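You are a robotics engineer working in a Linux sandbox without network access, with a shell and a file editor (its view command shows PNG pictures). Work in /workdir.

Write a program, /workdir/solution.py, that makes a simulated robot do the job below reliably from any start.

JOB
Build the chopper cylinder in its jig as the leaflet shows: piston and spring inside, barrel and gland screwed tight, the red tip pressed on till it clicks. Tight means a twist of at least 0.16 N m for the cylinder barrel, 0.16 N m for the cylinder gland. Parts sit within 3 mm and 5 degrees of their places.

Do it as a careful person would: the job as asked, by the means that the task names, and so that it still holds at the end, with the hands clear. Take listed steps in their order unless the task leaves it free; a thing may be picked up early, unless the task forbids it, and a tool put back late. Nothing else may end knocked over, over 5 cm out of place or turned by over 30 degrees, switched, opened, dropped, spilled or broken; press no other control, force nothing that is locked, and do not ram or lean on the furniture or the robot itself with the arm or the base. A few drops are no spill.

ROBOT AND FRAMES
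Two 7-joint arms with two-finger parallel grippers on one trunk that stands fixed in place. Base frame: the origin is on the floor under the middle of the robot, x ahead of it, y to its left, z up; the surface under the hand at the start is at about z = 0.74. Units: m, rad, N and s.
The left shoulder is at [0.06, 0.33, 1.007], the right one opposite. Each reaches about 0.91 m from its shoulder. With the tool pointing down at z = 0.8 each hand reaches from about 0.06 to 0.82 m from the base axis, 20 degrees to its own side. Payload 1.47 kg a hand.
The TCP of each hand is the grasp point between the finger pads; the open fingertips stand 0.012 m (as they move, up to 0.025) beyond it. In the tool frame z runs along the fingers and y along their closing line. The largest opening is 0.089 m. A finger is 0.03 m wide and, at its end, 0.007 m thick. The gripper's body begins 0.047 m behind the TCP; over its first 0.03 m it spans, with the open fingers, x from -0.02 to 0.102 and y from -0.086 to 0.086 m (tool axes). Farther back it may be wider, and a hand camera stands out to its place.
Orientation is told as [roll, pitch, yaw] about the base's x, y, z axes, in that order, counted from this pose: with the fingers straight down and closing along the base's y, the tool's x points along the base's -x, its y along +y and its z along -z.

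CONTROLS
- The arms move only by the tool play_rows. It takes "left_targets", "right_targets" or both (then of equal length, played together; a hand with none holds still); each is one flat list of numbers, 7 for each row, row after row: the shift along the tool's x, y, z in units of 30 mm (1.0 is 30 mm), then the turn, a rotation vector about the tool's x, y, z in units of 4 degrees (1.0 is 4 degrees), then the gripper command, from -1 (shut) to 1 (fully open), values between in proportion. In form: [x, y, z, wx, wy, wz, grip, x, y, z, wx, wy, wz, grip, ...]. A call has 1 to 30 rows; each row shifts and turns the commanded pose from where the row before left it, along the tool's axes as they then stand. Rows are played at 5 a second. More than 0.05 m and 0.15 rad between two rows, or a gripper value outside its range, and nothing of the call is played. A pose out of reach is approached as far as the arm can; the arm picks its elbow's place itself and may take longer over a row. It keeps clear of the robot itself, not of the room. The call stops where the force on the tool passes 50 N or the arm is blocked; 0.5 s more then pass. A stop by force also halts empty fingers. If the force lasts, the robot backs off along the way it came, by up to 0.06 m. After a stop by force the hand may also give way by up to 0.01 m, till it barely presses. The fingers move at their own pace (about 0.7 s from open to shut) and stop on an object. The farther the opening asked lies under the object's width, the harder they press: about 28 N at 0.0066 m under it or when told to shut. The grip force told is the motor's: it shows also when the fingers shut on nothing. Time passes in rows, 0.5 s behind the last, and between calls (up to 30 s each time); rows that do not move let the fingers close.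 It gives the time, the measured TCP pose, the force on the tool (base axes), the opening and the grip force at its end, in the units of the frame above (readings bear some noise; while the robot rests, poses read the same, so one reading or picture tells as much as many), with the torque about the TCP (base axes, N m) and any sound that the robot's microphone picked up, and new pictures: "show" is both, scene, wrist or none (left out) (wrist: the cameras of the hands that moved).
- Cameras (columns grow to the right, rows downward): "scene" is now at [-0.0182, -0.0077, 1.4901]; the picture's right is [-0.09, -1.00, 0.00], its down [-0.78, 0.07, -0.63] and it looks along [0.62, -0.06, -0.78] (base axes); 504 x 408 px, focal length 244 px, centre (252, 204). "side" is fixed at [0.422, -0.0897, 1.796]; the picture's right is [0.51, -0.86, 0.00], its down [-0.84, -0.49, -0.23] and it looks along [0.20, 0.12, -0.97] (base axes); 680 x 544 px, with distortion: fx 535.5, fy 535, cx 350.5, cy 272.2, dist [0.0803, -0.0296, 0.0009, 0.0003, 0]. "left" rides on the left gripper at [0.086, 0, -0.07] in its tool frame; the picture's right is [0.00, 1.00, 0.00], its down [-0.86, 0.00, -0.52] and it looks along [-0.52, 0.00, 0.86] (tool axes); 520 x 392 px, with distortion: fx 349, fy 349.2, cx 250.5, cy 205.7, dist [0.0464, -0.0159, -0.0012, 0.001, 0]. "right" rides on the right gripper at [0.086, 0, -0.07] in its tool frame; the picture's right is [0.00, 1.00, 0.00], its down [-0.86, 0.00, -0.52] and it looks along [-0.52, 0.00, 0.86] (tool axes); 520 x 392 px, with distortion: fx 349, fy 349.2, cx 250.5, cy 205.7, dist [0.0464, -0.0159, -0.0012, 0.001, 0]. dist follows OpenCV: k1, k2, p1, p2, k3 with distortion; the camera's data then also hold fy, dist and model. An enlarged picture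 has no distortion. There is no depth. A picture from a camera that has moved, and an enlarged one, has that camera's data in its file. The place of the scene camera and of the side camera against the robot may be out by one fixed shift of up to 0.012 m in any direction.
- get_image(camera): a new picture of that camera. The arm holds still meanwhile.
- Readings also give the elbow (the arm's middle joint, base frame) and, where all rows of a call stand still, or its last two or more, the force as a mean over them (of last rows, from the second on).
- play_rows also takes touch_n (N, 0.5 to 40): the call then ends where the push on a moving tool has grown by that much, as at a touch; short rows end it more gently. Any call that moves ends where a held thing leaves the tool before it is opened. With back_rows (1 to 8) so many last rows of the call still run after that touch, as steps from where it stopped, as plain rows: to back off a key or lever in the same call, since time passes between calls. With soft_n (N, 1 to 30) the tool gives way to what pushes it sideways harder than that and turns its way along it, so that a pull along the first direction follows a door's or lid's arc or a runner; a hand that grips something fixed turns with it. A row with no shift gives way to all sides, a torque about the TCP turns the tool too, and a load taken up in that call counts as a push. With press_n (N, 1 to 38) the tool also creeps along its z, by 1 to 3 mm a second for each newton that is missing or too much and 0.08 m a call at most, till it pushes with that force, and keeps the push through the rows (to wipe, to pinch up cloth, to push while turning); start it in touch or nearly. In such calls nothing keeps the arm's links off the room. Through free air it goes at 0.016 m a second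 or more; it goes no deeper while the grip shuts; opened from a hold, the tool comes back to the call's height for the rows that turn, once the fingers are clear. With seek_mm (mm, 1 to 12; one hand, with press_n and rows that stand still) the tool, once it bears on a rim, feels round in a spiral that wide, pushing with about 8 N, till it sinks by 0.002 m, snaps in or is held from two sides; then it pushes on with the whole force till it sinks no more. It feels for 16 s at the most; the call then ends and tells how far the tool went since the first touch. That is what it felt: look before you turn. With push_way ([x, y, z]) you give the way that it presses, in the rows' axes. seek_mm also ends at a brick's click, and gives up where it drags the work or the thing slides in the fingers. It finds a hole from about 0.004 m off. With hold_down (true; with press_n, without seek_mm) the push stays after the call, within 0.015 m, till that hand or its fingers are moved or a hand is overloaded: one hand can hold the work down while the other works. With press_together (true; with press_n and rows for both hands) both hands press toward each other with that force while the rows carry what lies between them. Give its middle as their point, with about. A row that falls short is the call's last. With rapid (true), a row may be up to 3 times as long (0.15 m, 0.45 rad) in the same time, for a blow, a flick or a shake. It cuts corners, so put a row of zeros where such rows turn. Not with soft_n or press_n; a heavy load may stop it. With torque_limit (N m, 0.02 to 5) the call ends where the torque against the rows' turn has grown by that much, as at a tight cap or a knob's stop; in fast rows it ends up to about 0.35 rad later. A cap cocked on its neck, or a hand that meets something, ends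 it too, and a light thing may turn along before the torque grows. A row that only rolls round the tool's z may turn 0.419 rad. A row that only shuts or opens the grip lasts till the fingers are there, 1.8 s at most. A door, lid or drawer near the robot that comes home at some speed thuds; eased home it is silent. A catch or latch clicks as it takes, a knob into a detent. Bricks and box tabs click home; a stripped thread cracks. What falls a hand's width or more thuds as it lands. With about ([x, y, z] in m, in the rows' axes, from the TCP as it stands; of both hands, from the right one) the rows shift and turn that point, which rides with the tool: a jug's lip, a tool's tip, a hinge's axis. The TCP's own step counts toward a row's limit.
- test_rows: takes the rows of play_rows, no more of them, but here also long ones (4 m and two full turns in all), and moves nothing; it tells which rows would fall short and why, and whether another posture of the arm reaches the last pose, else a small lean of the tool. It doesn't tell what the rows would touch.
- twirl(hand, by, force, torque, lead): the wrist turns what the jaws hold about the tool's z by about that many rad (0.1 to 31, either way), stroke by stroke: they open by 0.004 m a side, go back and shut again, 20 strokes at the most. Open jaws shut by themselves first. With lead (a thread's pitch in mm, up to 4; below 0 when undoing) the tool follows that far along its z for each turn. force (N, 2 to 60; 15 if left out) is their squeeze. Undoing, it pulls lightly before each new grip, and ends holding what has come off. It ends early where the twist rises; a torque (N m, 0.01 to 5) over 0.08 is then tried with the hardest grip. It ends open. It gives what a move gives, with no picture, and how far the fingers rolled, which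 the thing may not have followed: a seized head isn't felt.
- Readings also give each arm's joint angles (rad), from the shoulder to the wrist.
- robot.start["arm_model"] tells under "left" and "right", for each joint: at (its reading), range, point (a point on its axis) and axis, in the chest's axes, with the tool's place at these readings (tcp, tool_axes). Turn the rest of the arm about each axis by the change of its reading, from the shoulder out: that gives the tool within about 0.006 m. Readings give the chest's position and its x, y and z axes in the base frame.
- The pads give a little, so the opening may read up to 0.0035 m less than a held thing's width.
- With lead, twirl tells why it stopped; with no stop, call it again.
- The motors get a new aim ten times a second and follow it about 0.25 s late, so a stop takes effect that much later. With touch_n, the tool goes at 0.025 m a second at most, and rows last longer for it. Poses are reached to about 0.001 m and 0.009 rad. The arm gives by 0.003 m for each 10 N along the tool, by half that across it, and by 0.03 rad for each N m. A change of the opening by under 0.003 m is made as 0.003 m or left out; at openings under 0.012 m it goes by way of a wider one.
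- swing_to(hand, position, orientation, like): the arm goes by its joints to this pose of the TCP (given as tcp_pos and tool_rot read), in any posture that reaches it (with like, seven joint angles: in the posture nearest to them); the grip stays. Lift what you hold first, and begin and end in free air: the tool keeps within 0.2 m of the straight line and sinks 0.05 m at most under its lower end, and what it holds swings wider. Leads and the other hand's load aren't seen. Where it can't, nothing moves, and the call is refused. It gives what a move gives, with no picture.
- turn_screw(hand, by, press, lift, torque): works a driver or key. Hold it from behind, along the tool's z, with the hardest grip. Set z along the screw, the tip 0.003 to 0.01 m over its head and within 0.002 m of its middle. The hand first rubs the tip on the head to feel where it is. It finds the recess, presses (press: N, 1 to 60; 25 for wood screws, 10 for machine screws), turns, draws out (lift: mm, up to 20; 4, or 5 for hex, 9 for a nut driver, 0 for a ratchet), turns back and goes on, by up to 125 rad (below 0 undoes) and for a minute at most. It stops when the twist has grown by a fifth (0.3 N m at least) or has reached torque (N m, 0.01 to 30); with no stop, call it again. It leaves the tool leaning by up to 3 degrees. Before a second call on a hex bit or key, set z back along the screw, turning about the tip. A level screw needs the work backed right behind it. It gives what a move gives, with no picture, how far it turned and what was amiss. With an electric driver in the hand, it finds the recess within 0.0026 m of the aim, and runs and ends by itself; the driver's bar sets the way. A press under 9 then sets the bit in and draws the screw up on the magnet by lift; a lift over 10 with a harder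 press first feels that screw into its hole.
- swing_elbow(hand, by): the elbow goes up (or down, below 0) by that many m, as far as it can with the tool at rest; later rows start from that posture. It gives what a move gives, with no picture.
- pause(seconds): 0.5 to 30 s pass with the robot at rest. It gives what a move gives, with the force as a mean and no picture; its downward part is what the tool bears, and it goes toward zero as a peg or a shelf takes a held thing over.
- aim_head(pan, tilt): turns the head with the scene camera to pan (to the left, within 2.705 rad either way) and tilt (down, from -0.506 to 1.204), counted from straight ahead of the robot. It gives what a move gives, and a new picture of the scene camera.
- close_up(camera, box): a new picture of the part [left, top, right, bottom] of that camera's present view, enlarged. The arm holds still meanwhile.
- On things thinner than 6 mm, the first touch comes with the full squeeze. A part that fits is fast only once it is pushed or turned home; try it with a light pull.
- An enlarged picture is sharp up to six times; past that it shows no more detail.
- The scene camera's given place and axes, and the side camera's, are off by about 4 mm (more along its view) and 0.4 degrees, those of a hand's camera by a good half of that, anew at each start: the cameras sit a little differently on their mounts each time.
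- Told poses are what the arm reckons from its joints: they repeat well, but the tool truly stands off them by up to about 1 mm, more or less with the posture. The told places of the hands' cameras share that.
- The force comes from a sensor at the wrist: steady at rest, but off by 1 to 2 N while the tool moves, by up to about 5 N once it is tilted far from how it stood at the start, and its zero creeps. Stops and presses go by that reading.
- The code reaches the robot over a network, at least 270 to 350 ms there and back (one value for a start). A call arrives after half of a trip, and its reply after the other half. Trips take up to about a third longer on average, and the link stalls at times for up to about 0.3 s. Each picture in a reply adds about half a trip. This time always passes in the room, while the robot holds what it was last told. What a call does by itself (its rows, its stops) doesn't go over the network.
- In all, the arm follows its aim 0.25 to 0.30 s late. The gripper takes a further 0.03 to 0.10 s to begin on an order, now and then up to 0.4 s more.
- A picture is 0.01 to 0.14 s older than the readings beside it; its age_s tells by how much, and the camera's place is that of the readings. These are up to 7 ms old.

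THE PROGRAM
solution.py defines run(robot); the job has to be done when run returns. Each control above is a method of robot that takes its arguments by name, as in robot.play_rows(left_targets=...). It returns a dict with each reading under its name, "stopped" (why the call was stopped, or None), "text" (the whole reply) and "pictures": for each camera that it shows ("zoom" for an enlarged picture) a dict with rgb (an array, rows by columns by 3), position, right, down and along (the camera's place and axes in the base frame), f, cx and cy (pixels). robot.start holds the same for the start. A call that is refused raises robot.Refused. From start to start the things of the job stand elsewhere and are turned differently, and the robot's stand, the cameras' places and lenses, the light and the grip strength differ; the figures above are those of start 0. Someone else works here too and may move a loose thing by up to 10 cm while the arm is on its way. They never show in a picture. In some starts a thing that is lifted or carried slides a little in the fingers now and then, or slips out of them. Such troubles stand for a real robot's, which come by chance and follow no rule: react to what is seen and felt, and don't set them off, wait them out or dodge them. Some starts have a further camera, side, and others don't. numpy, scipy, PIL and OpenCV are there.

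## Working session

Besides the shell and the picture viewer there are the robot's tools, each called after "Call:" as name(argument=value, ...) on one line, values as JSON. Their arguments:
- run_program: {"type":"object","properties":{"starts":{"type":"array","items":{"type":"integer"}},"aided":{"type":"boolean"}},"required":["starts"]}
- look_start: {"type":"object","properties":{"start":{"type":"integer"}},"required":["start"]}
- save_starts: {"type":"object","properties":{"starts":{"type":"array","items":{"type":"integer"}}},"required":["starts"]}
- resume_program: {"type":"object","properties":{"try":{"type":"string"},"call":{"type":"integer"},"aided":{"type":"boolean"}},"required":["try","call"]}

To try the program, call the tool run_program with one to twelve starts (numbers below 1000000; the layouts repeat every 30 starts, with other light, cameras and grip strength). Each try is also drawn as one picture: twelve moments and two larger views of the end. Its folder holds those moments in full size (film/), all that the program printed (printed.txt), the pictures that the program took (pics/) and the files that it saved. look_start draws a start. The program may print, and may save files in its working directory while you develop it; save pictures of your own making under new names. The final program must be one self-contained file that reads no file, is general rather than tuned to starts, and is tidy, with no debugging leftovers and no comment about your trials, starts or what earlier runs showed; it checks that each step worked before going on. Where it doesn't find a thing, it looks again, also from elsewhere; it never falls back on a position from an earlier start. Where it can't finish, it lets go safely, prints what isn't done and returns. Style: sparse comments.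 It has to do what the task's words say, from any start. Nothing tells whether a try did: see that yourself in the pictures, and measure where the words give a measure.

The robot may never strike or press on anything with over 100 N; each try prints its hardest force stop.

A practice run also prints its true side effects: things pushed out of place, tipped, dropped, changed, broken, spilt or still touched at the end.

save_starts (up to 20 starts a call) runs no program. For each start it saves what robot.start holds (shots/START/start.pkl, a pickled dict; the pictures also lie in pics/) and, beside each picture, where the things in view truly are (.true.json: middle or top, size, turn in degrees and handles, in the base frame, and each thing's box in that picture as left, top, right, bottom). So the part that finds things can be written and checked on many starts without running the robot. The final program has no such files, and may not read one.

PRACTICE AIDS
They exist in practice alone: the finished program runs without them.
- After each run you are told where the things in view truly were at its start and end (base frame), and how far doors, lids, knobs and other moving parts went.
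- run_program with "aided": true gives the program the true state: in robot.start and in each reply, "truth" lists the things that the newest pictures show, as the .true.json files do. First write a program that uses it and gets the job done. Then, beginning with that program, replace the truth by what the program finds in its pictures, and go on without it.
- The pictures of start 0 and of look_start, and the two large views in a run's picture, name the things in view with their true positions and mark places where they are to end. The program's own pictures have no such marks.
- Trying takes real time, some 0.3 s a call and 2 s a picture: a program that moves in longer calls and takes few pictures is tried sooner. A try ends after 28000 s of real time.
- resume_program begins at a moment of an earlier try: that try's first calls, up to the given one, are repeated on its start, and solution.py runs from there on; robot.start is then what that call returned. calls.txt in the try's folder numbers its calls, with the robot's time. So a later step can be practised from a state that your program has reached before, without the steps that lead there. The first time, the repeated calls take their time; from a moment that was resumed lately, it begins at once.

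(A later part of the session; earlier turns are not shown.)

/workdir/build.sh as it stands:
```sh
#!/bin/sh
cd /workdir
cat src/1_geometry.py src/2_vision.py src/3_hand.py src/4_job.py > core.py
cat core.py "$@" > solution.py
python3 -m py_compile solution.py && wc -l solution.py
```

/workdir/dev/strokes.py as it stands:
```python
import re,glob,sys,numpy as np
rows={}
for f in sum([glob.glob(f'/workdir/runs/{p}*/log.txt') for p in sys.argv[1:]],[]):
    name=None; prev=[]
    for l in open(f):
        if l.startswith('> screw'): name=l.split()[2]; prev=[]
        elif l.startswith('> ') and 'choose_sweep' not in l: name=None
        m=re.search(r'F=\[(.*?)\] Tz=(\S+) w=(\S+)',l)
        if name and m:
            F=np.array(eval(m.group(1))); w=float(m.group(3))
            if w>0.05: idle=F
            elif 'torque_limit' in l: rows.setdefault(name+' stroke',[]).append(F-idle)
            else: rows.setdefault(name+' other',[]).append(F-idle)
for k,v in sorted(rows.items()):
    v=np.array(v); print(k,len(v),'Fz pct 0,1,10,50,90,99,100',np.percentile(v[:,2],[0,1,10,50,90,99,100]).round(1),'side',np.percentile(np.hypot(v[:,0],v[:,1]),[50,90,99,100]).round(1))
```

```bash
cd /workdir && python3 dev/sumlog.py 042 && python3 dev/strokes.py 042 && awk '/^> screw/{f=1} /^> pick|^> let_go/{f=0} f' runs/042_start2/log.txt | cut -c1-210
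```

```text
042_start2 barrel right [-150.  150.    0.] strokes 8 peak 0.28; gland right [-127.  120.   -6.] strokes 9 peak 0.27; press_home left:heard: snap @20
042_start7 barrel left [-127.  150.    0.] strokes 8 peak 0.29; gland left [-127.  150.    0.] strokes 8 peak 0.25; nudge tip; press_home left:heard: snap @29
042_start13 MOVED? left barrel (0.1s) False true [0.52, 0.082, 0.76] tilt 90 yaw -27.0 err_mm [-39.8 -79.2   0. ] axis ; barrel right [-112.  150.    0.] strokes 8 peak 0.26; gland right [-90. 150.   0.] strokes 8 peak 0.29; nudge tip; press_home right:heard: snap @29
042_start16 ! pick: the barrel slipped out of the fingers; barrel left [-165.  150.    0.] strokes 8 peak 0.27; insert left:heard: thud; ! insert: the gland slipped out of the fingers; search gland; gland left [-188.  150.    0.] strokes 8 peak 0.27; press_home left:heard: snap @20
042_start21 MOVED? left barrel (0.1s) False true [0.631, 0.191, 0.76] tilt 90 yaw -74.0 err_mm [-53.7 -25.7   0. ] axis; ! pick: the barrel slipped out of the fingers; ! pick: the barrel slipped out of the fingers; barrel right [-97. 120. -12.] strokes 9 peak 0.27; insert left:heard: thud; ! insert: the piston slipped out of the fingers; nudge gland; gland right [-112.   90.  -12.] strokes 12 peak 0.26; nudge tip; press_home right:heard: snap @29
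042_start27 barrel left [-195.  150.    0.] strokes 8 peak 0.27; gland left [-195.  150.    0.] strokes 8 peak 0.27; press_home left:heard: snap @20
barrel other 80 Fz pct 0,1,10,50,90,99,100 [-0.6 -0.6 -0.1  0.2  3.6  4.5  4.7] side [0.6 3.5 4.5 5. ]
barrel stroke 49 Fz pct 0,1,10,50,90,99,100 [0.1 0.1 0.6 3.6 4.4 5.2 5.4] side [1.4 2.6 4.1 4.6]
gland other 88 Fz pct 0,1,10,50,90,99,100 [-1.  -0.7 -0.1  0.3  3.1  4.8  4.9] side [0.6 2.5 3.9 4.8]
gland stroke 53 Fz pct 0,1,10,50,90,99,100 [-0.1  0.   1.5  3.9  4.6  5.5  6. ] side [1.7 3.4 4.2 4.3]
> screw barrel
> choose_sweep barrel
< choose_sweep barrel (0.4s) right [-150.  150.    0.] q [ 0.42  0.83 -0.    0.97 -0.    1.34 -0.1 ]
      [53] 100.2 swing r n=0  p=[0.7663, -0.0412, 0.916] F=[-1.1, -0.2, 0.0] Tz=-0.03 w=0.056 
      [54] 102.5 swing r n=0  p=[0.6793, -0.0508, 0.9148] F=[-0.5, -0.1, -0.4] Tz=0.01 w=0.056 
      [55] 103.6 play_ r n=1  p=[0.6794, -0.0507, 0.915] F=[-0.4, -0.2, 0.1] Tz=0.0 w=0.056 
      [56] 107.2 play_ r n=3 {'touch_n': 5} p=[0.679, -0.0517, 0.8442] F=[-0.2, -0.6, 0.6] Tz=0.01 w=0.056 
      [57] 109.3 play_ r n=1  p=[0.679, -0.0515, 0.8445] F=[0.1, 0.1, 0.0] Tz=-0.01 w=0.04 
      [58] 115.7 play_ r n=20 {'torque_limit': 0.1, 'press_n': 4} p=[0.6803, -0.0499, 0.8439] F=[1.1, 1.0, 4.1] Tz=0.04 w=0.04 
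      [59] 117.0 play_ r n=1  p=[0.6795, -0.0505, 0.8402] F=[-0.3, -0.6, 0.1] Tz=0.01 w=0.056 
      [60] 121.8 play_ r n=20  p=[0.6795, -0.0514, 0.8409] F=[-0.6, -0.3, -0.2] Tz=0.01 w=0.056 
      [61] 122.9 play_ r n=1  p=[0.6791, -0.0503, 0.8444] F=[0.0, -0.2, 0.2] Tz=0.0 w=0.0564 
      [62] 124.7 play_ r n=1  p=[0.6793, -0.051, 0.8442] F=[-0.1, -0.6, 0.5] Tz=0.0 w=0.0396 
      [63] 131.6 play_ r n=20 {'torque_limit': 0.1, 'press_n': 4} p=[0.6801, -0.0499, 0.8437] F=[0.9, 1.3, 3.3] Tz=0.04 w=0.0396 
      [64] 132.8 play_ r n=1  p=[0.6791, -0.0507, 0.8406] F=[0.0, 0.1, 0.2] Tz=0.01 w=0.0555 
      [65] 137.7 play_ r n=20  p=[0.6797, -0.0516, 0.8398] F=[0.4, -0.3, -0.3] Tz=0.02 w=0.0555 
      [66] 138.7 play_ r n=1  p=[0.6791, -0.05, 0.8454] F=[0.3, -0.4, 0.1] Tz=0.01 w=0.0555 
      [67] 140.2 play_ r n=1  p=[0.6793, -0.0509, 0.8454] F=[0.2, -0.6, 0.0] Tz=0.02 w=0.0396 
      [68] 145.1 play_ r n=20 {'torque_limit': 0.1, 'press_n': 4} p=[0.6803, -0.0499, 0.8448] F=[1.4, 0.0, 3.7] Tz=0.04 w=0.0396 
      [69] 146.3 play_ r n=1  p=[0.6795, -0.0509, 0.8417] F=[-0.3, -0.1, 0.3] Tz=0.01 w=0.056 
      [70] 151.2 play_ r n=20  p=[0.6788, -0.0512, 0.842] F=[-0.1, -0.1, 0.1] Tz=0.01 w=0.056 
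      [71] 152.2 play_ r n=1  p=[0.6793, -0.0507, 0.8443] F=[-0.4, 0.0, 0.0] Tz=0.01 w=0.056 
      [72] 154.0 play_ r n=1  p=[0.6794, -0.0508, 0.8441] F=[-0.5, -0.7, 0.1] Tz=0.03 w=0.04 
      [73] 159.3 play_ r n=20 {'torque_limit': 0.1, 'press_n': 4} p=[0.6808, -0.0495, 0.8434] F=[0.3, 1.5, 4.7] Tz=0.04 w=0.04 
      [74] 160.9 play_ r n=1  p=[0.6808, -0.0496, 0.8433] F=[0.0, -0.2, 0.3] Tz=0.01 w=0.056 
      [75] 165.8 play_ r n=20  p=[0.6779, -0.0525, 0.8403] F=[-0.2, -0.3, 0.5] Tz=0.01 w=0.056 
      [76] 166.8 play_ r n=1  p=[0.6796, -0.0512, 0.8446] F=[0.3, -0.5, 0.1] Tz=0.01 w=0.056 
      [77] 168.1 play_ r n=1  p=[0.6794, -0.0508, 0.8445] F=[0.1, 0.1, 0.3] Tz=0.02 w=0.0392 
      [78] 174.6 play_ r n=20 {'torque_limit': 0.1, 'press_n': 4} p=[0.6806, -0.0498, 0.844] F=[1.3, 1.7, 4.1] Tz=0.04 w=0.0392 
      [79] 176.2 play_ r n=1  p=[0.6805, -0.0498, 0.8438] F=[-0.1, -0.2, 0.5] Tz=0.01 w=0.0555 
      [80] 181.1 play_ r n=20  p=[0.6788, -0.0525, 0.8406] F=[0.0, -0.1, 0.2] Tz=0.01 w=0.0555 
      [81] 182.2 play_ r n=1  p=[0.6787, -0.0507, 0.8451] F=[-0.1, -0.2, 0.3] Tz=0.0 w=0.0555 
      [82] 184.2 play_ r n=1  p=[0.6789, -0.0511, 0.8454] F=[-0.3, -0.6, 0.2] Tz=0.01 w=0.0396 
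      [83] 190.7 play_ r n=20 {'torque_limit': 0.1, 'press_n': 4} p=[0.68, -0.05, 0.8448] F=[0.7, 1.4, 3.9] Tz=0.03 w=0.0396 
      [84] 191.9 play_ r n=1  p=[0.6797, -0.0508, 0.8423] F=[0.4, 0.1, 0.1] Tz=0.01 w=0.056 
      [85] 196.8 play_ r n=20  p=[0.6791, -0.0511, 0.8428] F=[-0.2, -0.3, 0.9] Tz=0.0 w=0.056 
      [86] 197.8 play_ r n=1  p=[0.6792, -0.0513, 0.8451] F=[0.0, -0.1, 0.4] Tz=0.01 w=0.056 
      [87] 199.8 play_ r n=1  p=[0.6792, -0.0511, 0.8444] F=[-0.4, -0.2, 0.3] Tz=0.03 w=0.04 
      [88] 204.7 play_ r n=20 {'torque_limit': 0.1, 'press_n': 4} p=[0.6803, -0.0503, 0.8439] F=[1.4, 2.0, 4.0] Tz=0.04 w=0.04 
      [89] 206.4 play_ r n=1  p=[0.6803, -0.0504, 0.8439] F=[0.2, -0.2, 0.7] Tz=0.01 w=0.056 
      [90] 211.2 play_ r n=20  p=[0.679, -0.0515, 0.8414] F=[0.0, 0.0, 0.2] Tz=0.01 w=0.056 
      [91] 212.3 play_ r n=1  p=[0.6785, -0.0508, 0.8447] F=[-0.5, 0.1, 0.2] Tz=0.02 w=0.056 
      [92] 214.3 play_ r n=1  p=[0.6787, -0.0511, 0.8448] F=[-0.1, 0.2, 0.2] Tz=0.01 w=0.0392 
      [93] 215.8 play_ r n=20 {'torque_limit': 0.1, 'press_n': 4} p=[0.6796, -0.0506, 0.8448] F=[-0.9, -0.1, 0.8] Tz=-0.16 w=0.0392 stopped in row 4 (right hand): the torque grew by the amount asked; the comman
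      [94] 217.0 play_ r n=1  p=[0.6797, -0.0505, 0.8448] F=[0.2, -0.2, 0.4] Tz=0.01 w=0.0555 
      [95] 218.4 play_ r n=2  p=[0.6792, -0.0514, 0.8443] F=[0.1, 0.0, 0.1] Tz=0.0 w=0.0555 
      [96] 219.4 play_ r n=1  p=[0.6791, -0.0503, 0.8454] F=[0.0, 0.2, 0.3] Tz=0.01 w=0.0555 
      [97] 221.2 play_ r n=1  p=[0.6795, -0.0507, 0.8453] F=[-0.3, 0.1, 0.4] Tz=0.0 w=0.04 
      [98] 222.3 play_ r n=1 {'press_n': 4} p=[0.6795, -0.0505, 0.8453] F=[-1.1, -0.3, 3.6] Tz=0.17 w=0.04 
      [99] 223.3 play_ r n=1 {'press_n': 4} p=[0.6792, -0.0507, 0.8453] F=[-0.3, 0.7, 3.4] Tz=0.21 w=0.04 
      [100] 224.4 play_ r n=1 {'press_n': 4} p=[0.6793, -0.0506, 0.8453] F=[-1.2, 1.4, 3.3] Tz=0.24 w=0.04 
      [101] 225.4 play_ r n=1 {'press_n': 4} p=[0.6793, -0.0507, 0.8453] F=[-0.2, 2.5, 3.3] Tz=0.28 w=0.04 
      [102] 226.7 play_ r n=1  p=[0.6792, -0.0524, 0.8426] F=[0.0, 0.2, 0.5] Tz=0.0 w=0.056 
      [103] 228.1 play_ r n=3  p=[0.6788, -0.0522, 0.9118] F=[0.1, -0.2, 0.0] Tz=0.01 w=0.056 
> screw gland
> choose_sweep gland
< choose_sweep gland (0.5s) right [-127.  120.   -6.] q [ 0.39  0.67  0.02  1.19  0.04  1.19 -0.53]
      [159] 343.7 swing r n=0  p=[0.6738, -0.0575, 0.9411] F=[-0.3, 0.2, 0.5] Tz=-0.01 w=0.0584 
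      [160] 344.8 play_ r n=1  p=[0.6739, -0.0575, 0.9412] F=[-0.3, 0.3, 0.5] Tz=-0.01 w=0.0584 
      [161] 348.4 play_ r n=3 {'touch_n': 5} p=[0.6785, -0.0525, 0.8701] F=[-0.3, 0.2, 0.2] Tz=0.0 w=0.0584 
      [162] 350.3 play_ r n=1  p=[0.6785, -0.0523, 0.871] F=[-0.2, 0.5, 0.5] Tz=-0.01 w=0.044 
      [163] 356.7 play_ r n=16 {'torque_limit': 0.1, 'press_n': 4} p=[0.6793, -0.0483, 0.8704] F=[-0.3, 1.6, 3.4] Tz=0.03 w=0.044 
      [164] 357.9 play_ r n=1  p=[0.679, -0.0499, 0.8676] F=[-0.1, 0.3, 0.3] Tz=0.0 w=0.058 
      [165] 362.0 play_ r n=16  p=[0.6779, -0.052, 0.8678] F=[0.1, 0.6, 0.5] Tz=0.0 w=0.058 
      [166] 363.0 play_ r n=1  p=[0.6789, -0.0524, 0.8703] F=[0.0, 0.1, -0.1] Tz=-0.01 w=0.058 
      [167] 364.8 play_ r n=1  p=[0.6787, -0.0521, 0.8712] F=[0.0, 0.3, 0.3] Tz=-0.01 w=0.044 
      [168] 370.1 play_ r n=16 {'torque_limit': 0.1, 'press_n': 4} p=[0.6794, -0.0484, 0.8708] F=[-1.2, 0.7, 3.8] Tz=0.02 w=0.044 
      [169] 371.3 play_ r n=1  p=[0.6788, -0.0499, 0.867] F=[-0.3, 0.6, 0.7] Tz=0.01 w=0.058 
      [170] 375.4 play_ r n=16  p=[0.6789, -0.0526, 0.8678] F=[-0.5, 0.1, 0.9] Tz=-0.01 w=0.058 
      [171] 376.4 play_ r n=1  p=[0.6782, -0.0522, 0.8707] F=[-0.2, 0.4, 0.4] Tz=-0.01 w=0.058 
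      [172] 378.2 play_ r n=1  p=[0.6784, -0.052, 0.8707] F=[0.6, -1.9, 0.8] Tz=0.01 w=0.044 
      [173] 382.7 play_ r n=16 {'torque_limit': 0.1, 'press_n': 4} p=[0.6785, -0.0479, 0.8703] F=[2.0, 1.3, 3.8] Tz=0.03 w=0.044 
      [174] 384.4 play_ r n=1  p=[0.6787, -0.0478, 0.8702] F=[0.2, 0.3, 0.1] Tz=0.0 w=0.058 
      [175] 388.5 play_ r n=16  p=[0.6781, -0.0538, 0.8674] F=[0.3, -0.1, 1.1] Tz=0.01 w=0.058 
      [176] 389.6 play_ r n=1  p=[0.6784, -0.0519, 0.8711] F=[-0.1, -0.1, 0.2] Tz=0.0 w=0.058 
      [177] 391.4 play_ r n=1  p=[0.6786, -0.0519, 0.8712] F=[-0.2, 0.2, 0.2] Tz=-0.01 w=0.044 
      [178] 397.1 play_ r n=16 {'torque_limit': 0.1, 'press_n': 4} p=[0.679, -0.0484, 0.8709] F=[2.2, 1.9, 3.3] Tz=0.04 w=0.044 
      [179] 398.7 play_ r n=1  p=[0.6791, -0.0483, 0.8708] F=[0.1, 0.3, 0.4] Tz=0.0 w=0.058 
      [180] 402.8 play_ r n=16  p=[0.677, -0.054, 0.8685] F=[-0.1, -0.3, 0.5] Tz=0.0 w=0.058 
      [181] 403.9 play_ r n=1  p=[0.6791, -0.052, 0.8703] F=[0.1, 0.2, 0.3] Tz=0.0 w=0.058 
      [182] 405.7 play_ r n=1  p=[0.679, -0.0521, 0.8703] F=[0.2, 0.2, 0.3] Tz=0.0 w=0.044 
      [183] 411.4 play_ r n=16 {'torque_limit': 0.1, 'press_n': 4} p=[0.6789, -0.0488, 0.8698] F=[1.3, 0.8, 3.7] Tz=0.04 w=0.044 
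      [184] 413.1 play_ r n=1  p=[0.6789, -0.0489, 0.8697] F=[-0.2, 0.1, 0.6] Tz=0.01 w=0.058 
      [185] 417.1 play_ r n=16  p=[0.6781, -0.0533, 0.8669] F=[-0.2, 0.1, 0.5] Tz=-0.01 w=0.058 
      [186] 418.2 play_ r n=1  p=[0.678, -0.0518, 0.8712] F=[0.1, 0.4, 0.7] Tz=0.0 w=0.058 
      [187] 420.0 play_ r n=1  p=[0.6786, -0.0521, 0.871] F=[0.6, 0.0, 0.7] Tz=0.0 w=0.044 
      [188] 425.6 play_ r n=16 {'torque_limit': 0.1, 'press_n': 4} p=[0.6792, -0.0482, 0.8703] F=[0.2, 1.2, 4.6] Tz=0.04 w=0.044 
      [189] 427.7 play_ r n=1  p=[0.6791, -0.0482, 0.8702] F=[0.1, 0.3, 0.5] Tz=0.0 w=0.058 
      [190] 431.7 play_ r n=16  p=[0.6777, -0.0529, 0.8685] F=[-0.5, 0.4, 0.7] Tz=0.0 w=0.058 
      [191] 432.8 play_ r n=1  p=[0.6787, -0.0519, 0.87] F=[-0.3, 0.4, 0.2] Tz=-0.01 w=0.058 
      [192] 435.7 play_ r n=1  p=[0.6787, -0.0523, 0.8698] F=[0.1, 0.0, 0.4] Tz=0.0 w=0.044 
      [193] 441.3 play_ r n=16 {'torque_limit': 0.1, 'press_n': 4} p=[0.6786, -0.0486, 0.8698] F=[1.0, 1.8, 3.9] Tz=0.04 w=0.044 
      [194] 443.4 play_ r n=1  p=[0.6782, -0.05, 0.8644] F=[-0.2, 0.3, 0.5] Tz=0.0 w=0.058 
      [195] 447.5 play_ r n=16  p=[0.6777, -0.0521, 0.8641] F=[0.0, 0.2, 0.3] Tz=0.0 w=0.058 
      [196] 448.6 play_ r n=1  p=[0.6792, -0.0523, 0.8713] F=[-0.2, 0.1, 0.3] Tz=-0.01 w=0.058 
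      [197] 450.4 play_ r n=1  p=[0.6792, -0.0519, 0.8715] F=[-0.2, 0.2, 0.7] Tz=-0.01 w=0.044 
      [198] 456.5 play_ r n=16 {'torque_limit': 0.1, 'press_n': 4} p=[0.6791, -0.049, 0.871] F=[2.0, 2.1, 3.2] Tz=0.04 w=0.044 
      [199] 458.1 play_ r n=1  p=[0.6791, -0.049, 0.871] F=[0.2, -0.2, 0.3] Tz=0.0 w=0.058 
      [200] 462.2 play_ r n=16  p=[0.6781, -0.0536, 0.8682] F=[-0.5, -0.1, 0.8] Tz=-0.01 w=0.058 
      [201] 463.3 play_ r n=1  p=[0.6779, -0.0517, 0.8702] F=[-0.4, 0.2, 0.2] Tz=-0.01 w=0.058 
      [202] 465.1 play_ r n=1  p=[0.6786, -0.0521, 0.8704] F=[0.3, 0.5, 0.3] Tz=-0.01 w=0.044 
      [203] 470.4 play_ r n=16 {'torque_limit': 0.1, 'press_n': 4} p=[0.6786, -0.0488, 0.8701] F=[1.5, 1.0, 1.3] Tz=-0.16 w=0.044 stopped in row 15 (right hand): the torque grew by the amount asked; the command
      [204] 471.9 play_ r n=1  p=[0.6785, -0.0488, 0.8701] F=[0.1, 0.1, 0.5] Tz=0.0 w=0.058 
      [205] 475.3 play_ r n=13  p=[0.6783, -0.0533, 0.8695] F=[-0.2, -0.2, 0.1] Tz=0.0 w=0.058 
      [206] 476.4 play_ r n=1  p=[0.6784, -0.052, 0.8711] F=[0.3, 0.0, 0.7] Tz=0.01 w=0.058 
      [207] 478.4 play_ r n=1  p=[0.6792, -0.0519, 0.8714] F=[0.1, -0.2, 0.7] Tz=0.0 w=0.0436 
      [208] 479.4 play_ r n=1 {'press_n': 4} p=[0.6784, -0.0521, 0.8717] F=[0.6, -1.6, 3.2] Tz=0.15 w=0.0436 
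      [209] 480.5 play_ r n=1 {'press_n': 4} p=[0.6782, -0.0513, 0.8718] F=[2.2, -0.5, 3.4] Tz=0.18 w=0.0436 
      [210] 481.6 play_ r n=1 {'press_n': 4} p=[0.6783, -0.0517, 0.8717] F=[2.3, -0.1, 3.2] Tz=0.2 w=0.0436 
      [211] 482.6 play_ r n=1 {'press_n': 4} p=[0.6787, -0.0517, 0.8716] F=[2.8, 0.5, 3.0] Tz=0.25 w=0.0436 
      [212] 483.7 play_ r n=1 {'press_n': 4} p=[0.6785, -0.0515, 0.8716] F=[2.5, 0.0, 4.1] Tz=0.27 w=0.0436 
      [213] 485.7 play_ r n=1  p=[0.6784, -0.0515, 0.8715] F=[0.1, -0.1, 0.4] Tz=-0.01 w=0.0588 
      [214] 487.2 play_ r n=3  p=[0.6717, -0.0574, 0.9391] F=[0.0, -0.5, 0.6] Tz=0.01 w=0.0588 
```

View /workdir/runs/042_start21/film.png

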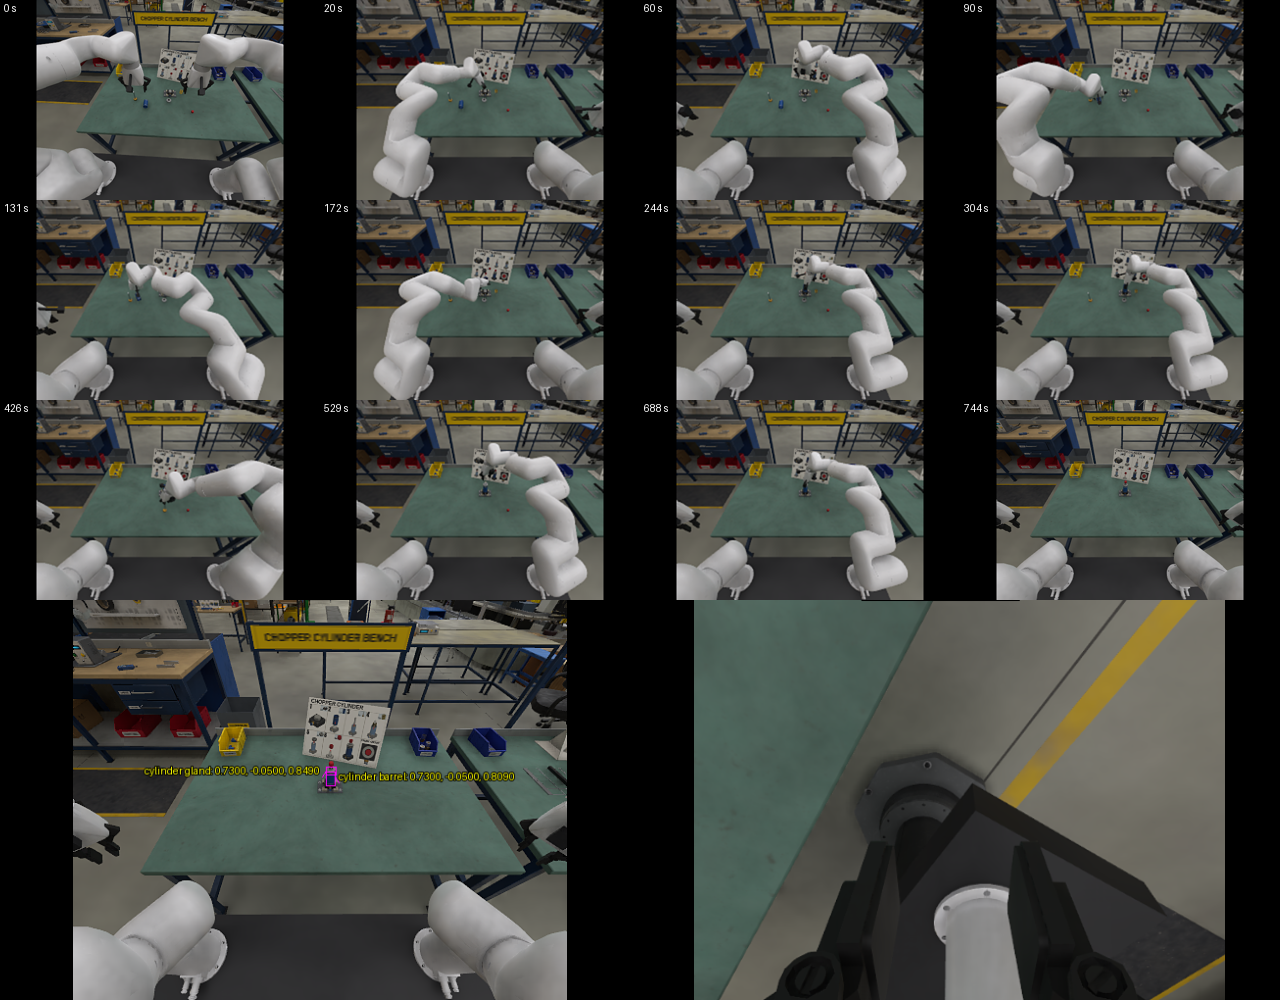

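```bash
cd /workdir && ./build.sh && awk 'length>120' solution.py; grep -n "open(\|truth\|pickle\|print(" solution.py; python3 -m pyflakes solution.py 2>&1 | head; cp -r src dev/src_v4; md5sum solution.py
```

```text
1434 solution.py
1412:                print(f"Trying again: {trouble}.")
1428:        print("The cylinder is built.")
1430:        print(f"Stopped: {trouble}. Not done: {', '.join(name for name in PARTS if name not in job.done)}.")
1434:        print(f"The hands are not parked: {trouble}.")
python3.13: No module named pyflakes
9a2fb02979e87039553a494b507a2c29  solution.py
```

Call:
run_program(starts=[42,43,44,45,46,47,48,49,50,51,52,53])

```text
start 42: the program ran to its end; ended at 594 s after 268 calls; force stops 0; side effects: none; picture: runs/043_start42/film.png
truly, at the start (base frame, m): piston with rod middle [0.519, 0.044, 0.792], turned -78.0 degrees; return spring middle [0.733, 0.175, 0.758], turned -41.0 degrees; cylinder barrel middle [0.753, 0.085, 0.76], turned 72.0 degrees; cylinder gland middle [0.468, 0.173, 0.753], turned 30.0 degrees; rod tip middle [0.641, -0.114, 0.749], turned 120.0 degrees; cylinder foot middle [0.624, 0.15, 0.768], turned -90.0 degrees
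truly, at the end (base frame, m): piston with rod middle [0.63, 0.149, 0.836], turned -76.0 degrees; return spring middle [0.628, 0.148, 0.816], turned -23.0 degrees; cylinder barrel middle [0.63, 0.15, 0.809], turned -77.0 degrees; cylinder gland middle [0.63, 0.15, 0.849], turned 69.0 degrees; rod tip middle [0.63, 0.149, 0.887], turned 179.0 degrees
The cylinder is built.

start 43: the program ran to its end; ended at 687 s after 303 calls; force stops 0; side effects: none; picture: runs/043_start43/film.png
truly, at the start (base frame, m): piston with rod middle [0.626, 0.163, 0.792], turned 122.0 degrees; return spring middle [0.708, -0.109, 0.758], turned -52.0 degrees; cylinder barrel middle [0.771, 0.024, 0.76], turned 39.0 degrees; cylinder gland middle [0.495, -0.267, 0.753], turned -128.0 degrees; rod tip middle [0.552, 0.076, 0.749], turned 72.0 degrees; cylinder foot middle [0.623, 0.0, 0.768], turned -90.0 degrees
truly, at the end (base frame, m): piston with rod middle [0.631, -0.001, 0.836], turned 141.0 degrees; return spring middle [0.631, -0.002, 0.816], turned -52.0 degrees; cylinder barrel middle [0.63, -0.001, 0.809], turned -15.0 degrees; cylinder gland middle [0.63, -0.001, 0.849], turned -106.0 degrees; rod tip middle [0.631, -0.001, 0.887], turned 73.0 degrees
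Trying again: the barrel slipped out of the fingers.
The cylinder is built.

start 44: the program ran to its end; ended at 538 s after 231 calls; force stops 0; side effects: none; picture: runs/043_start44/film.png
truly, at the start (base frame, m): piston with rod middle [0.67, -0.126, 0.792], turned 53.0 degrees; return spring middle [0.466, 0.058, 0.758], turned -77.0 degrees; cylinder barrel middle [0.712, 0.133, 0.76], turned 149.0 degrees; cylinder gland middle [0.513, -0.143, 0.753], turned 18.0 degrees; rod tip middle [0.767, -0.217, 0.749], turned -135.0 degrees; cylinder foot middle [0.623, 0.0, 0.768], turned -90.0 degrees
truly, at the end (base frame, m): piston with rod middle [0.63, 0.0, 0.836], turned 52.0 degrees; return spring middle [0.631, -0.001, 0.816], turned -97.0 degrees; cylinder barrel middle [0.63, 0.0, 0.809], turned 158.0 degrees; cylinder gland middle [0.63, 0.0, 0.849], turned 84.0 degrees; rod tip middle [0.63, 0.0, 0.887], turned -105.0 degrees
The cylinder is built.

start 45: the program ran to its end; ended at 585 s after 268 calls; force stops 0; side effects: none; picture: runs/043_start45/film.png
truly, at the start (base frame, m): piston with rod middle [0.42, 0.132, 0.792], turned -87.0 degrees; return spring middle [0.385, -0.129, 0.758], turned -54.0 degrees; cylinder barrel middle [0.513, 0.177, 0.76], turned 35.0 degrees; cylinder gland middle [0.589, -0.069, 0.753], turned -128.0 degrees; rod tip middle [0.617, 0.158, 0.749], turned -65.0 degrees; cylinder foot middle [0.624, 0.05, 0.768], turned -90.0 degrees
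truly, at the end (base frame, m): piston with rod middle [0.63, 0.049, 0.836], turned -69.0 degrees; return spring middle [0.631, 0.049, 0.816], turned -47.0 degrees; cylinder barrel middle [0.63, 0.05, 0.809], turned -117.0 degrees; cylinder gland middle [0.63, 0.05, 0.849], turned -105.0 degrees; rod tip middle [0.63, 0.049, 0.887], turned -66.0 degrees
Trying again: the piston slipped out of the fingers.
The cylinder is built.

start 46: the program ran to its end; ended at 615 s after 267 calls; force stops 0; side effects: none; picture: runs/043_start46/film.png
truly, at the start (base frame, m): piston with rod middle [0.478, 0.052, 0.792], turned 150.0 degrees; return spring middle [0.689, -0.002, 0.758], turned -46.0 degrees; cylinder barrel middle [0.584, 0.048, 0.76], turned 42.0 degrees; cylinder gland middle [0.555, -0.103, 0.753], turned 90.0 degrees; rod tip middle [0.763, -0.029, 0.749], turned -6.0 degrees; cylinder foot middle [0.624, 0.15, 0.768], turned -90.0 degrees; leaflet middle [0.955, 0.231, 0.873], turned -89.0 degrees
truly, at the end (base frame, m): piston with rod middle [0.63, 0.15, 0.836], turned 150.0 degrees; return spring middle [0.629, 0.151, 0.816], turned -58.0 degrees; cylinder barrel middle [0.63, 0.15, 0.809], turned -25.0 degrees; cylinder gland middle [0.63, 0.15, 0.849], turned 143.0 degrees; rod tip middle [0.63, 0.15, 0.887], turned 9.0 degrees
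The cylinder is built.

start 47: the program ran to its end; ended at 723 s after 317 calls; force stops 0; side effects: none; picture: runs/043_start47/film.png
truly, at the start (base frame, m): piston with rod middle [0.58, 0.124, 0.792], turned -125.0 degrees; return spring middle [0.733, -0.147, 0.758], turned -179.0 degrees; cylinder barrel middle [0.409, -0.141, 0.76], turned 103.0 degrees; cylinder gland middle [0.713, 0.023, 0.753], turned -54.0 degrees; rod tip middle [0.558, 0.015, 0.749], turned -120.0 degrees; cylinder foot middle [0.623, -0.05, 0.768], turned -90.0 degrees
truly, at the end (base frame, m): piston with rod middle [0.63, -0.051, 0.836], turned -129.0 degrees; return spring middle [0.63, -0.052, 0.816], turned -158.0 degrees; cylinder barrel middle [0.63, -0.051, 0.809], turned 0.0 degrees; cylinder gland middle [0.63, -0.051, 0.849], turned -17.0 degrees; rod tip middle [0.631, -0.051, 0.887], turned -120.0 degrees
Trying again: the barrel slipped out of the fingers.
Trying again: the barrel slipped out of the fingers.
Trying again: the piston slipped out of the fingers.
Trying again: the piston slipped out of the fingers.
The cylinder is built.

start 48: the program ran to its end; ended at 630 s after 283 calls; force stops 0; side effects: none; picture: runs/043_start48/film.png
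truly, at the start (base frame, m): piston with rod middle [0.46, 0.177, 0.792], turned 32.0 degrees; return spring middle [0.463, -0.163, 0.758], turned 142.0 degrees; cylinder barrel middle [0.781, -0.035, 0.76], turned -8.0 degrees; cylinder gland middle [0.438, -0.097, 0.753], turned -151.0 degrees; rod tip middle [0.746, -0.148, 0.749], turned 149.0 degrees; cylinder foot middle [0.623, -0.05, 0.768], turned -90.0 degrees
truly, at the end (base frame, m): piston with rod middle [0.63, -0.05, 0.836], turned 17.0 degrees; return spring middle [0.63, -0.05, 0.816], turned -154.0 degrees; cylinder barrel middle [0.63, -0.05, 0.809], turned 149.0 degrees; cylinder gland middle [0.63, -0.05, 0.849], turned -139.0 degrees; rod tip middle [0.63, -0.05, 0.887], turned 149.0 degrees
Trying again: the gland slipped out of the fingers.
The cylinder is built.

start 49: the program ran to its end; ended at 544 s after 237 calls; force stops 0; side effects: none; picture: runs/043_start49/film.png
truly, at the start (base frame, m): piston with rod middle [0.622, -0.146, 0.792], turned 98.0 degrees; return spring middle [0.651, -0.232, 0.758], turned 1.0 degrees; cylinder barrel middle [0.732, 0.054, 0.76], turned -128.0 degrees; cylinder gland middle [0.553, -0.195, 0.753], turned -128.0 degrees; rod tip middle [0.644, 0.312, 0.749], turned -82.0 degrees; cylinder foot middle [0.624, 0.05, 0.768], turned -90.0 degrees; air coupler middle [0.912, -0.484, 0.763], turned 99.0 degrees
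truly, at the end (base frame, m): piston with rod middle [0.63, 0.05, 0.836], turned 84.0 degrees; return spring middle [0.629, 0.051, 0.816], turned 44.0 degrees; cylinder barrel middle [0.63, 0.05, 0.809], turned -143.0 degrees; cylinder gland middle [0.63, 0.05, 0.849], turned -104.0 degrees; rod tip middle [0.63, 0.05, 0.887], turned -123.0 degrees
The cylinder is built.

start 50: the program ran to its end; ended at 598 s after 256 calls; force stops 0; side effects: none; picture: runs/043_start50/film.png
truly, at the start (base frame, m): piston with rod middle [0.745, 0.172, 0.792], turned -137.0 degrees; return spring middle [0.635, -0.25, 0.758], turned -36.0 degrees; cylinder barrel middle [0.692, -0.164, 0.76], turned 24.0 degrees; cylinder gland middle [0.558, -0.224, 0.753], turned -100.0 degrees; rod tip middle [0.652, 0.123, 0.749], turned -36.0 degrees; cylinder foot middle [0.673, 0.0, 0.768], turned -90.0 degrees
truly, at the end (base frame, m): piston with rod middle [0.68, 0.0, 0.836], turned -166.0 degrees; return spring middle [0.68, -0.001, 0.816], turned -37.0 degrees; cylinder barrel middle [0.68, 0.0, 0.809], turned -128.0 degrees; cylinder gland middle [0.68, 0.0, 0.849], turned -78.0 degrees; rod tip middle [0.679, 0.0, 0.887], turned -18.0 degrees
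The cylinder is built.

start 51: the program ran to its end; ended at 421 s after 185 calls; force stops 0; side effects: none; picture: runs/043_start51/film.png
truly, at the start (base frame, m): piston with rod middle [0.635, 0.271, 0.792], turned -57.0 degrees; return spring middle [0.747, -0.16, 0.758], turned 133.0 degrees; cylinder barrel middle [0.576, 0.165, 0.76], turned -176.0 degrees; cylinder gland middle [0.63, -0.039, 0.753], turned 136.0 degrees; rod tip middle [0.522, -0.24, 0.749], turned -150.0 degrees; cylinder foot middle [0.723, -0.05, 0.768], turned -90.0 degrees
truly, at the end (base frame, m): piston with rod middle [0.73, -0.05, 0.836], turned -87.0 degrees; return spring middle [0.731, -0.049, 0.816], turned 163.0 degrees; cylinder barrel middle [0.73, -0.05, 0.809], turned -134.0 degrees; cylinder gland middle [0.63, -0.039, 0.753], turned 136.0 degrees; rod tip middle [0.522, -0.24, 0.749], turned -150.0 degrees
Trying again: no hand can look into the jig.
Trying again: no hand can look into the jig.
Trying again: no hand can look into the jig.
Trying again: no hand can look into the jig.
Trying again: no hand can look into the jig.
Trying again: no hand can look into the jig.
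Trying again: no hand can look into the jig.
Stopped: no hand can look into the jig. Not done: spring, gland, tip.

start 52: the program ran to its end; ended at 592 s after 258 calls; force stops 0; side effects: none; picture: runs/043_start52/film.png
truly, at the start (base frame, m): piston with rod middle [0.677, 0.257, 0.792], turned 175.0 degrees; return spring middle [0.504, -0.09, 0.758], turned -168.0 degrees; cylinder barrel middle [0.566, 0.239, 0.76], turned -128.0 degrees; cylinder gland middle [0.737, -0.048, 0.753], turned -150.0 degrees; rod tip middle [0.634, -0.144, 0.749], turned 153.0 degrees; cylinder foot middle [0.623, 0.0, 0.768], turned -90.0 degrees
truly, at the end (base frame, m): piston with rod middle [0.63, 0.0, 0.836], turned 130.0 degrees; return spring middle [0.631, 0.0, 0.816], turned -154.0 degrees; cylinder barrel middle [0.63, 0.0, 0.809], turned -132.0 degrees; cylinder gland middle [0.63, 0.0, 0.849], turned -110.0 degrees; rod tip middle [0.63, 0.0, 0.887], turned -131.0 degrees
The cylinder is built.

start 53: the program ran to its end; ended at 860 s after 351 calls; force stops 0; side effects: none; picture: runs/043_start53/film.png
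truly, at the start (base frame, m): piston with rod middle [0.527, -0.009, 0.792], turned -34.0 degrees; return spring middle [0.496, 0.048, 0.758], turned 103.0 degrees; cylinder barrel middle [0.668, 0.034, 0.76], turned -31.0 degrees; cylinder gland middle [0.539, -0.128, 0.753], turned 180.0 degrees; rod tip middle [0.748, 0.109, 0.749], turned 162.0 degrees; cylinder foot middle [0.624, 0.15, 0.768], turned -90.0 degrees
truly, at the end (base frame, m): piston with rod middle [0.63, 0.15, 0.836], turned -4.0 degrees; return spring middle [0.629, 0.151, 0.816], turned 100.0 degrees; cylinder barrel middle [0.63, 0.15, 0.809], turned -81.0 degrees; cylinder gland middle [0.63, 0.15, 0.849], turned -157.0 degrees; rod tip middle [0.63, 0.15, 0.887], turned 134.0 degrees
Trying again: the barrel does not take the thread.
The cylinder is built.
```

View /workdir/runs/043_start51/film.png

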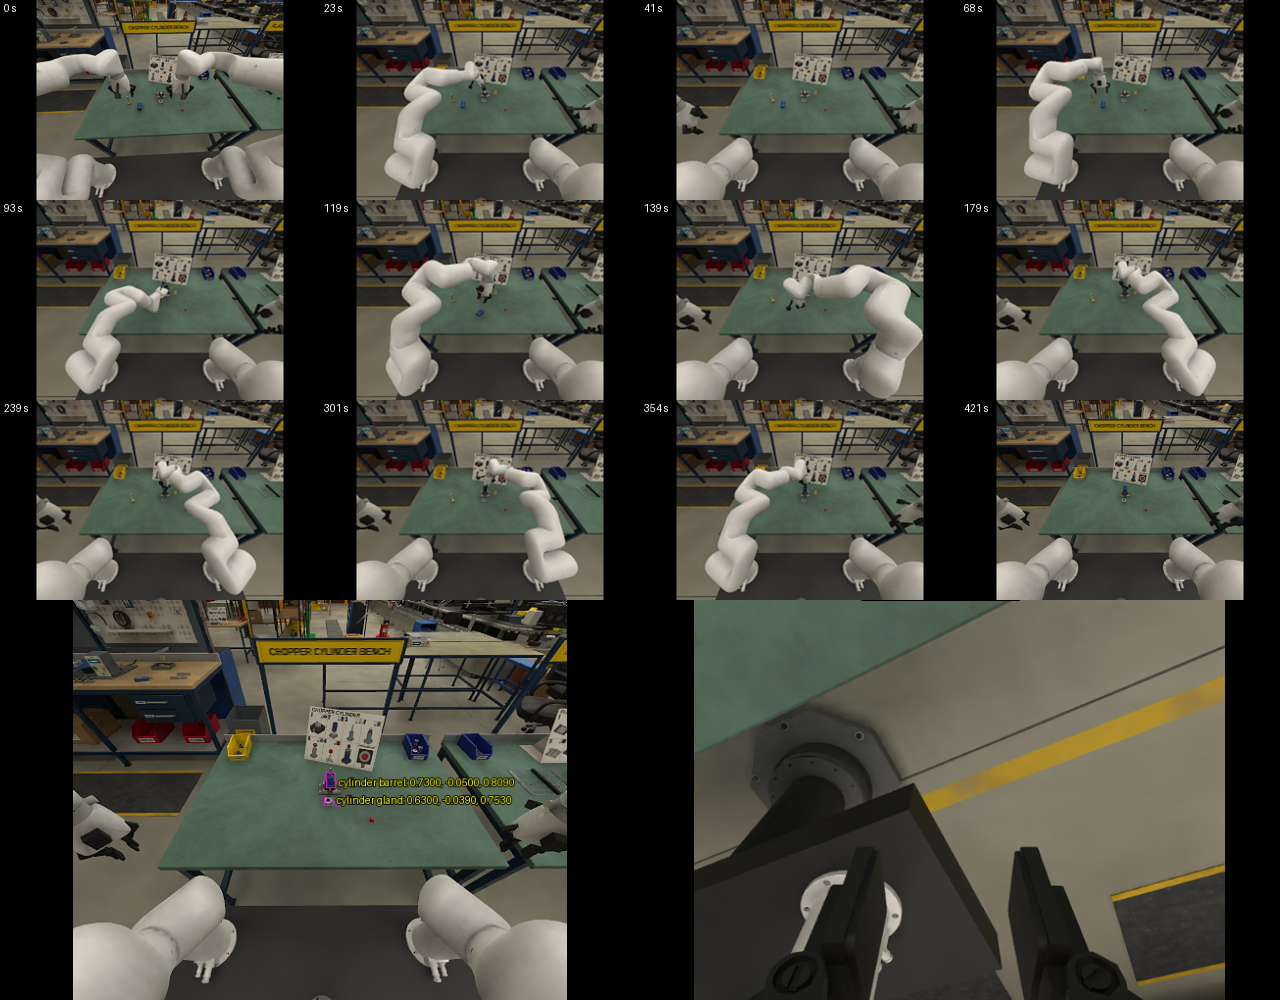

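```bash
cd /workdir; ls runs/043_start51 runs/043_start51/pics | head -80; tail -30 runs/043_start51/calls.txt | cut -c1-200; ls dev shots | head -150
```

```text
runs/043_start51:
calls.txt
film
film.png
pics
printed.txt
solution.py

runs/043_start51/pics:
000_left.json
000_left.png
000_right.json
000_right.png
000_scene.json
000_scene.png
000_side.json
000_side.png
004_scene.json
004_scene.png
005_zoom.json
005_zoom.png
006_zoom.json
006_zoom.png
007_zoom.json
007_zoom.png
008_zoom.json
008_zoom.png
012_zoom.json
012_zoom.png
013_zoom.json
013_zoom.png
016_zoom.json
016_zoom.png
017_zoom.json
017_zoom.png
020_zoom.json
020_zoom.png
021_zoom.json
021_zoom.png
024_zoom.json
024_zoom.png
025_zoom.json
025_zoom.png
030_zoom.json
030_zoom.png
031_zoom.json
031_zoom.png
034_zoom.json
034_zoom.png
035_zoom.json
035_zoom.png
038_zoom.json
038_zoom.png
039_zoom.json
039_zoom.png
042_zoom.json
042_zoom.png
043_zoom.json
043_zoom.png
047_zoom.json
047_zoom.png
051_zoom.json
051_zoom.png
080_zoom.json
080_zoom.png
083_zoom.json
083_zoom.png
172_zoom.json
172_zoom.png
174_zoom.json
174_zoom.png
177_zoom.json
177_zoom.png
192_zoom.json
192_zoom.png
195_zoom.json
195_zoom.png
197_zoom.json
197_zoom.png
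201_zoom.json
156 360.5 s close_up
157 363.5 s swing_to
158 367.0 s swing_to
159 367.3 s close_up
160 370.2 s swing_to
161 370.5 s close_up
162 372.8 s play_rows
163 377.6 s play_rows
164 377.9 s close_up
165 379.7 s play_rows
166 382.0 s swing_to
167 382.3 s close_up
168 384.3 s swing_to
169 384.6 s close_up
170 385.9 s play_rows
171 390.7 s play_rows
172 391.0 s close_up
173 393.2 s play_rows
174 394.7 s play_rows
175 396.5 s play_rows
176 398.6 s swing_to
177 399.9 s swing_to
178 401.9 s play_rows
179 403.0 s play_rows
180 409.5 s play_rows
181 411.0 s play_rows
182 413.9 s play_rows
183 415.1 s play_rows
184 418.0 s play_rows
185 421.2 s swing_to
dev:
after.py
cls.py
cock.py
crowd.py
dbg.py
drops.py
drops2.py
e1.py
e2.py
e3.py
e4.py
e5.py
e6.py
e7.py
ed.py
fallen.py
inhand_log.py
k.py
lab.py
lab_a.py
lg.sh
lib.py
manystrokes.py
near.py
plan.py
q1.py
q2.py
q3.py
q4.py
q5.py
q6.py
q7.py
r1.py
r2.py
r3.py
resume21.py
shoves.py
signs_log.py
src_v1
src_v2
src_v3
src_v4
src_v4_prefix
strokes.py
sumlog.py
survey_only.py
sv.py
t1.py
t2.py
t3.py
t4.py
t5.py
v.py
x0.py
y1.py
y10.py
y11.py
y2.py
y3.py
y4.py
y6.py
y7.py
y8.py
y9.py
z1.py
z2.py
z3.py
z4.py
z5.py

shots:
0
1
10
11
12
13
14
15
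16
17
18
19
2
20
21
22
23
24
25
26
27
28
29
3
4
5
6
7
8
9
```

Call:
save_starts(starts=[51])

```text
shots/51: start.pkl, pics/000_scene.true.json, pics/000_right.true.json, pics/000_left.true.json, pics/000_side.true.json
```

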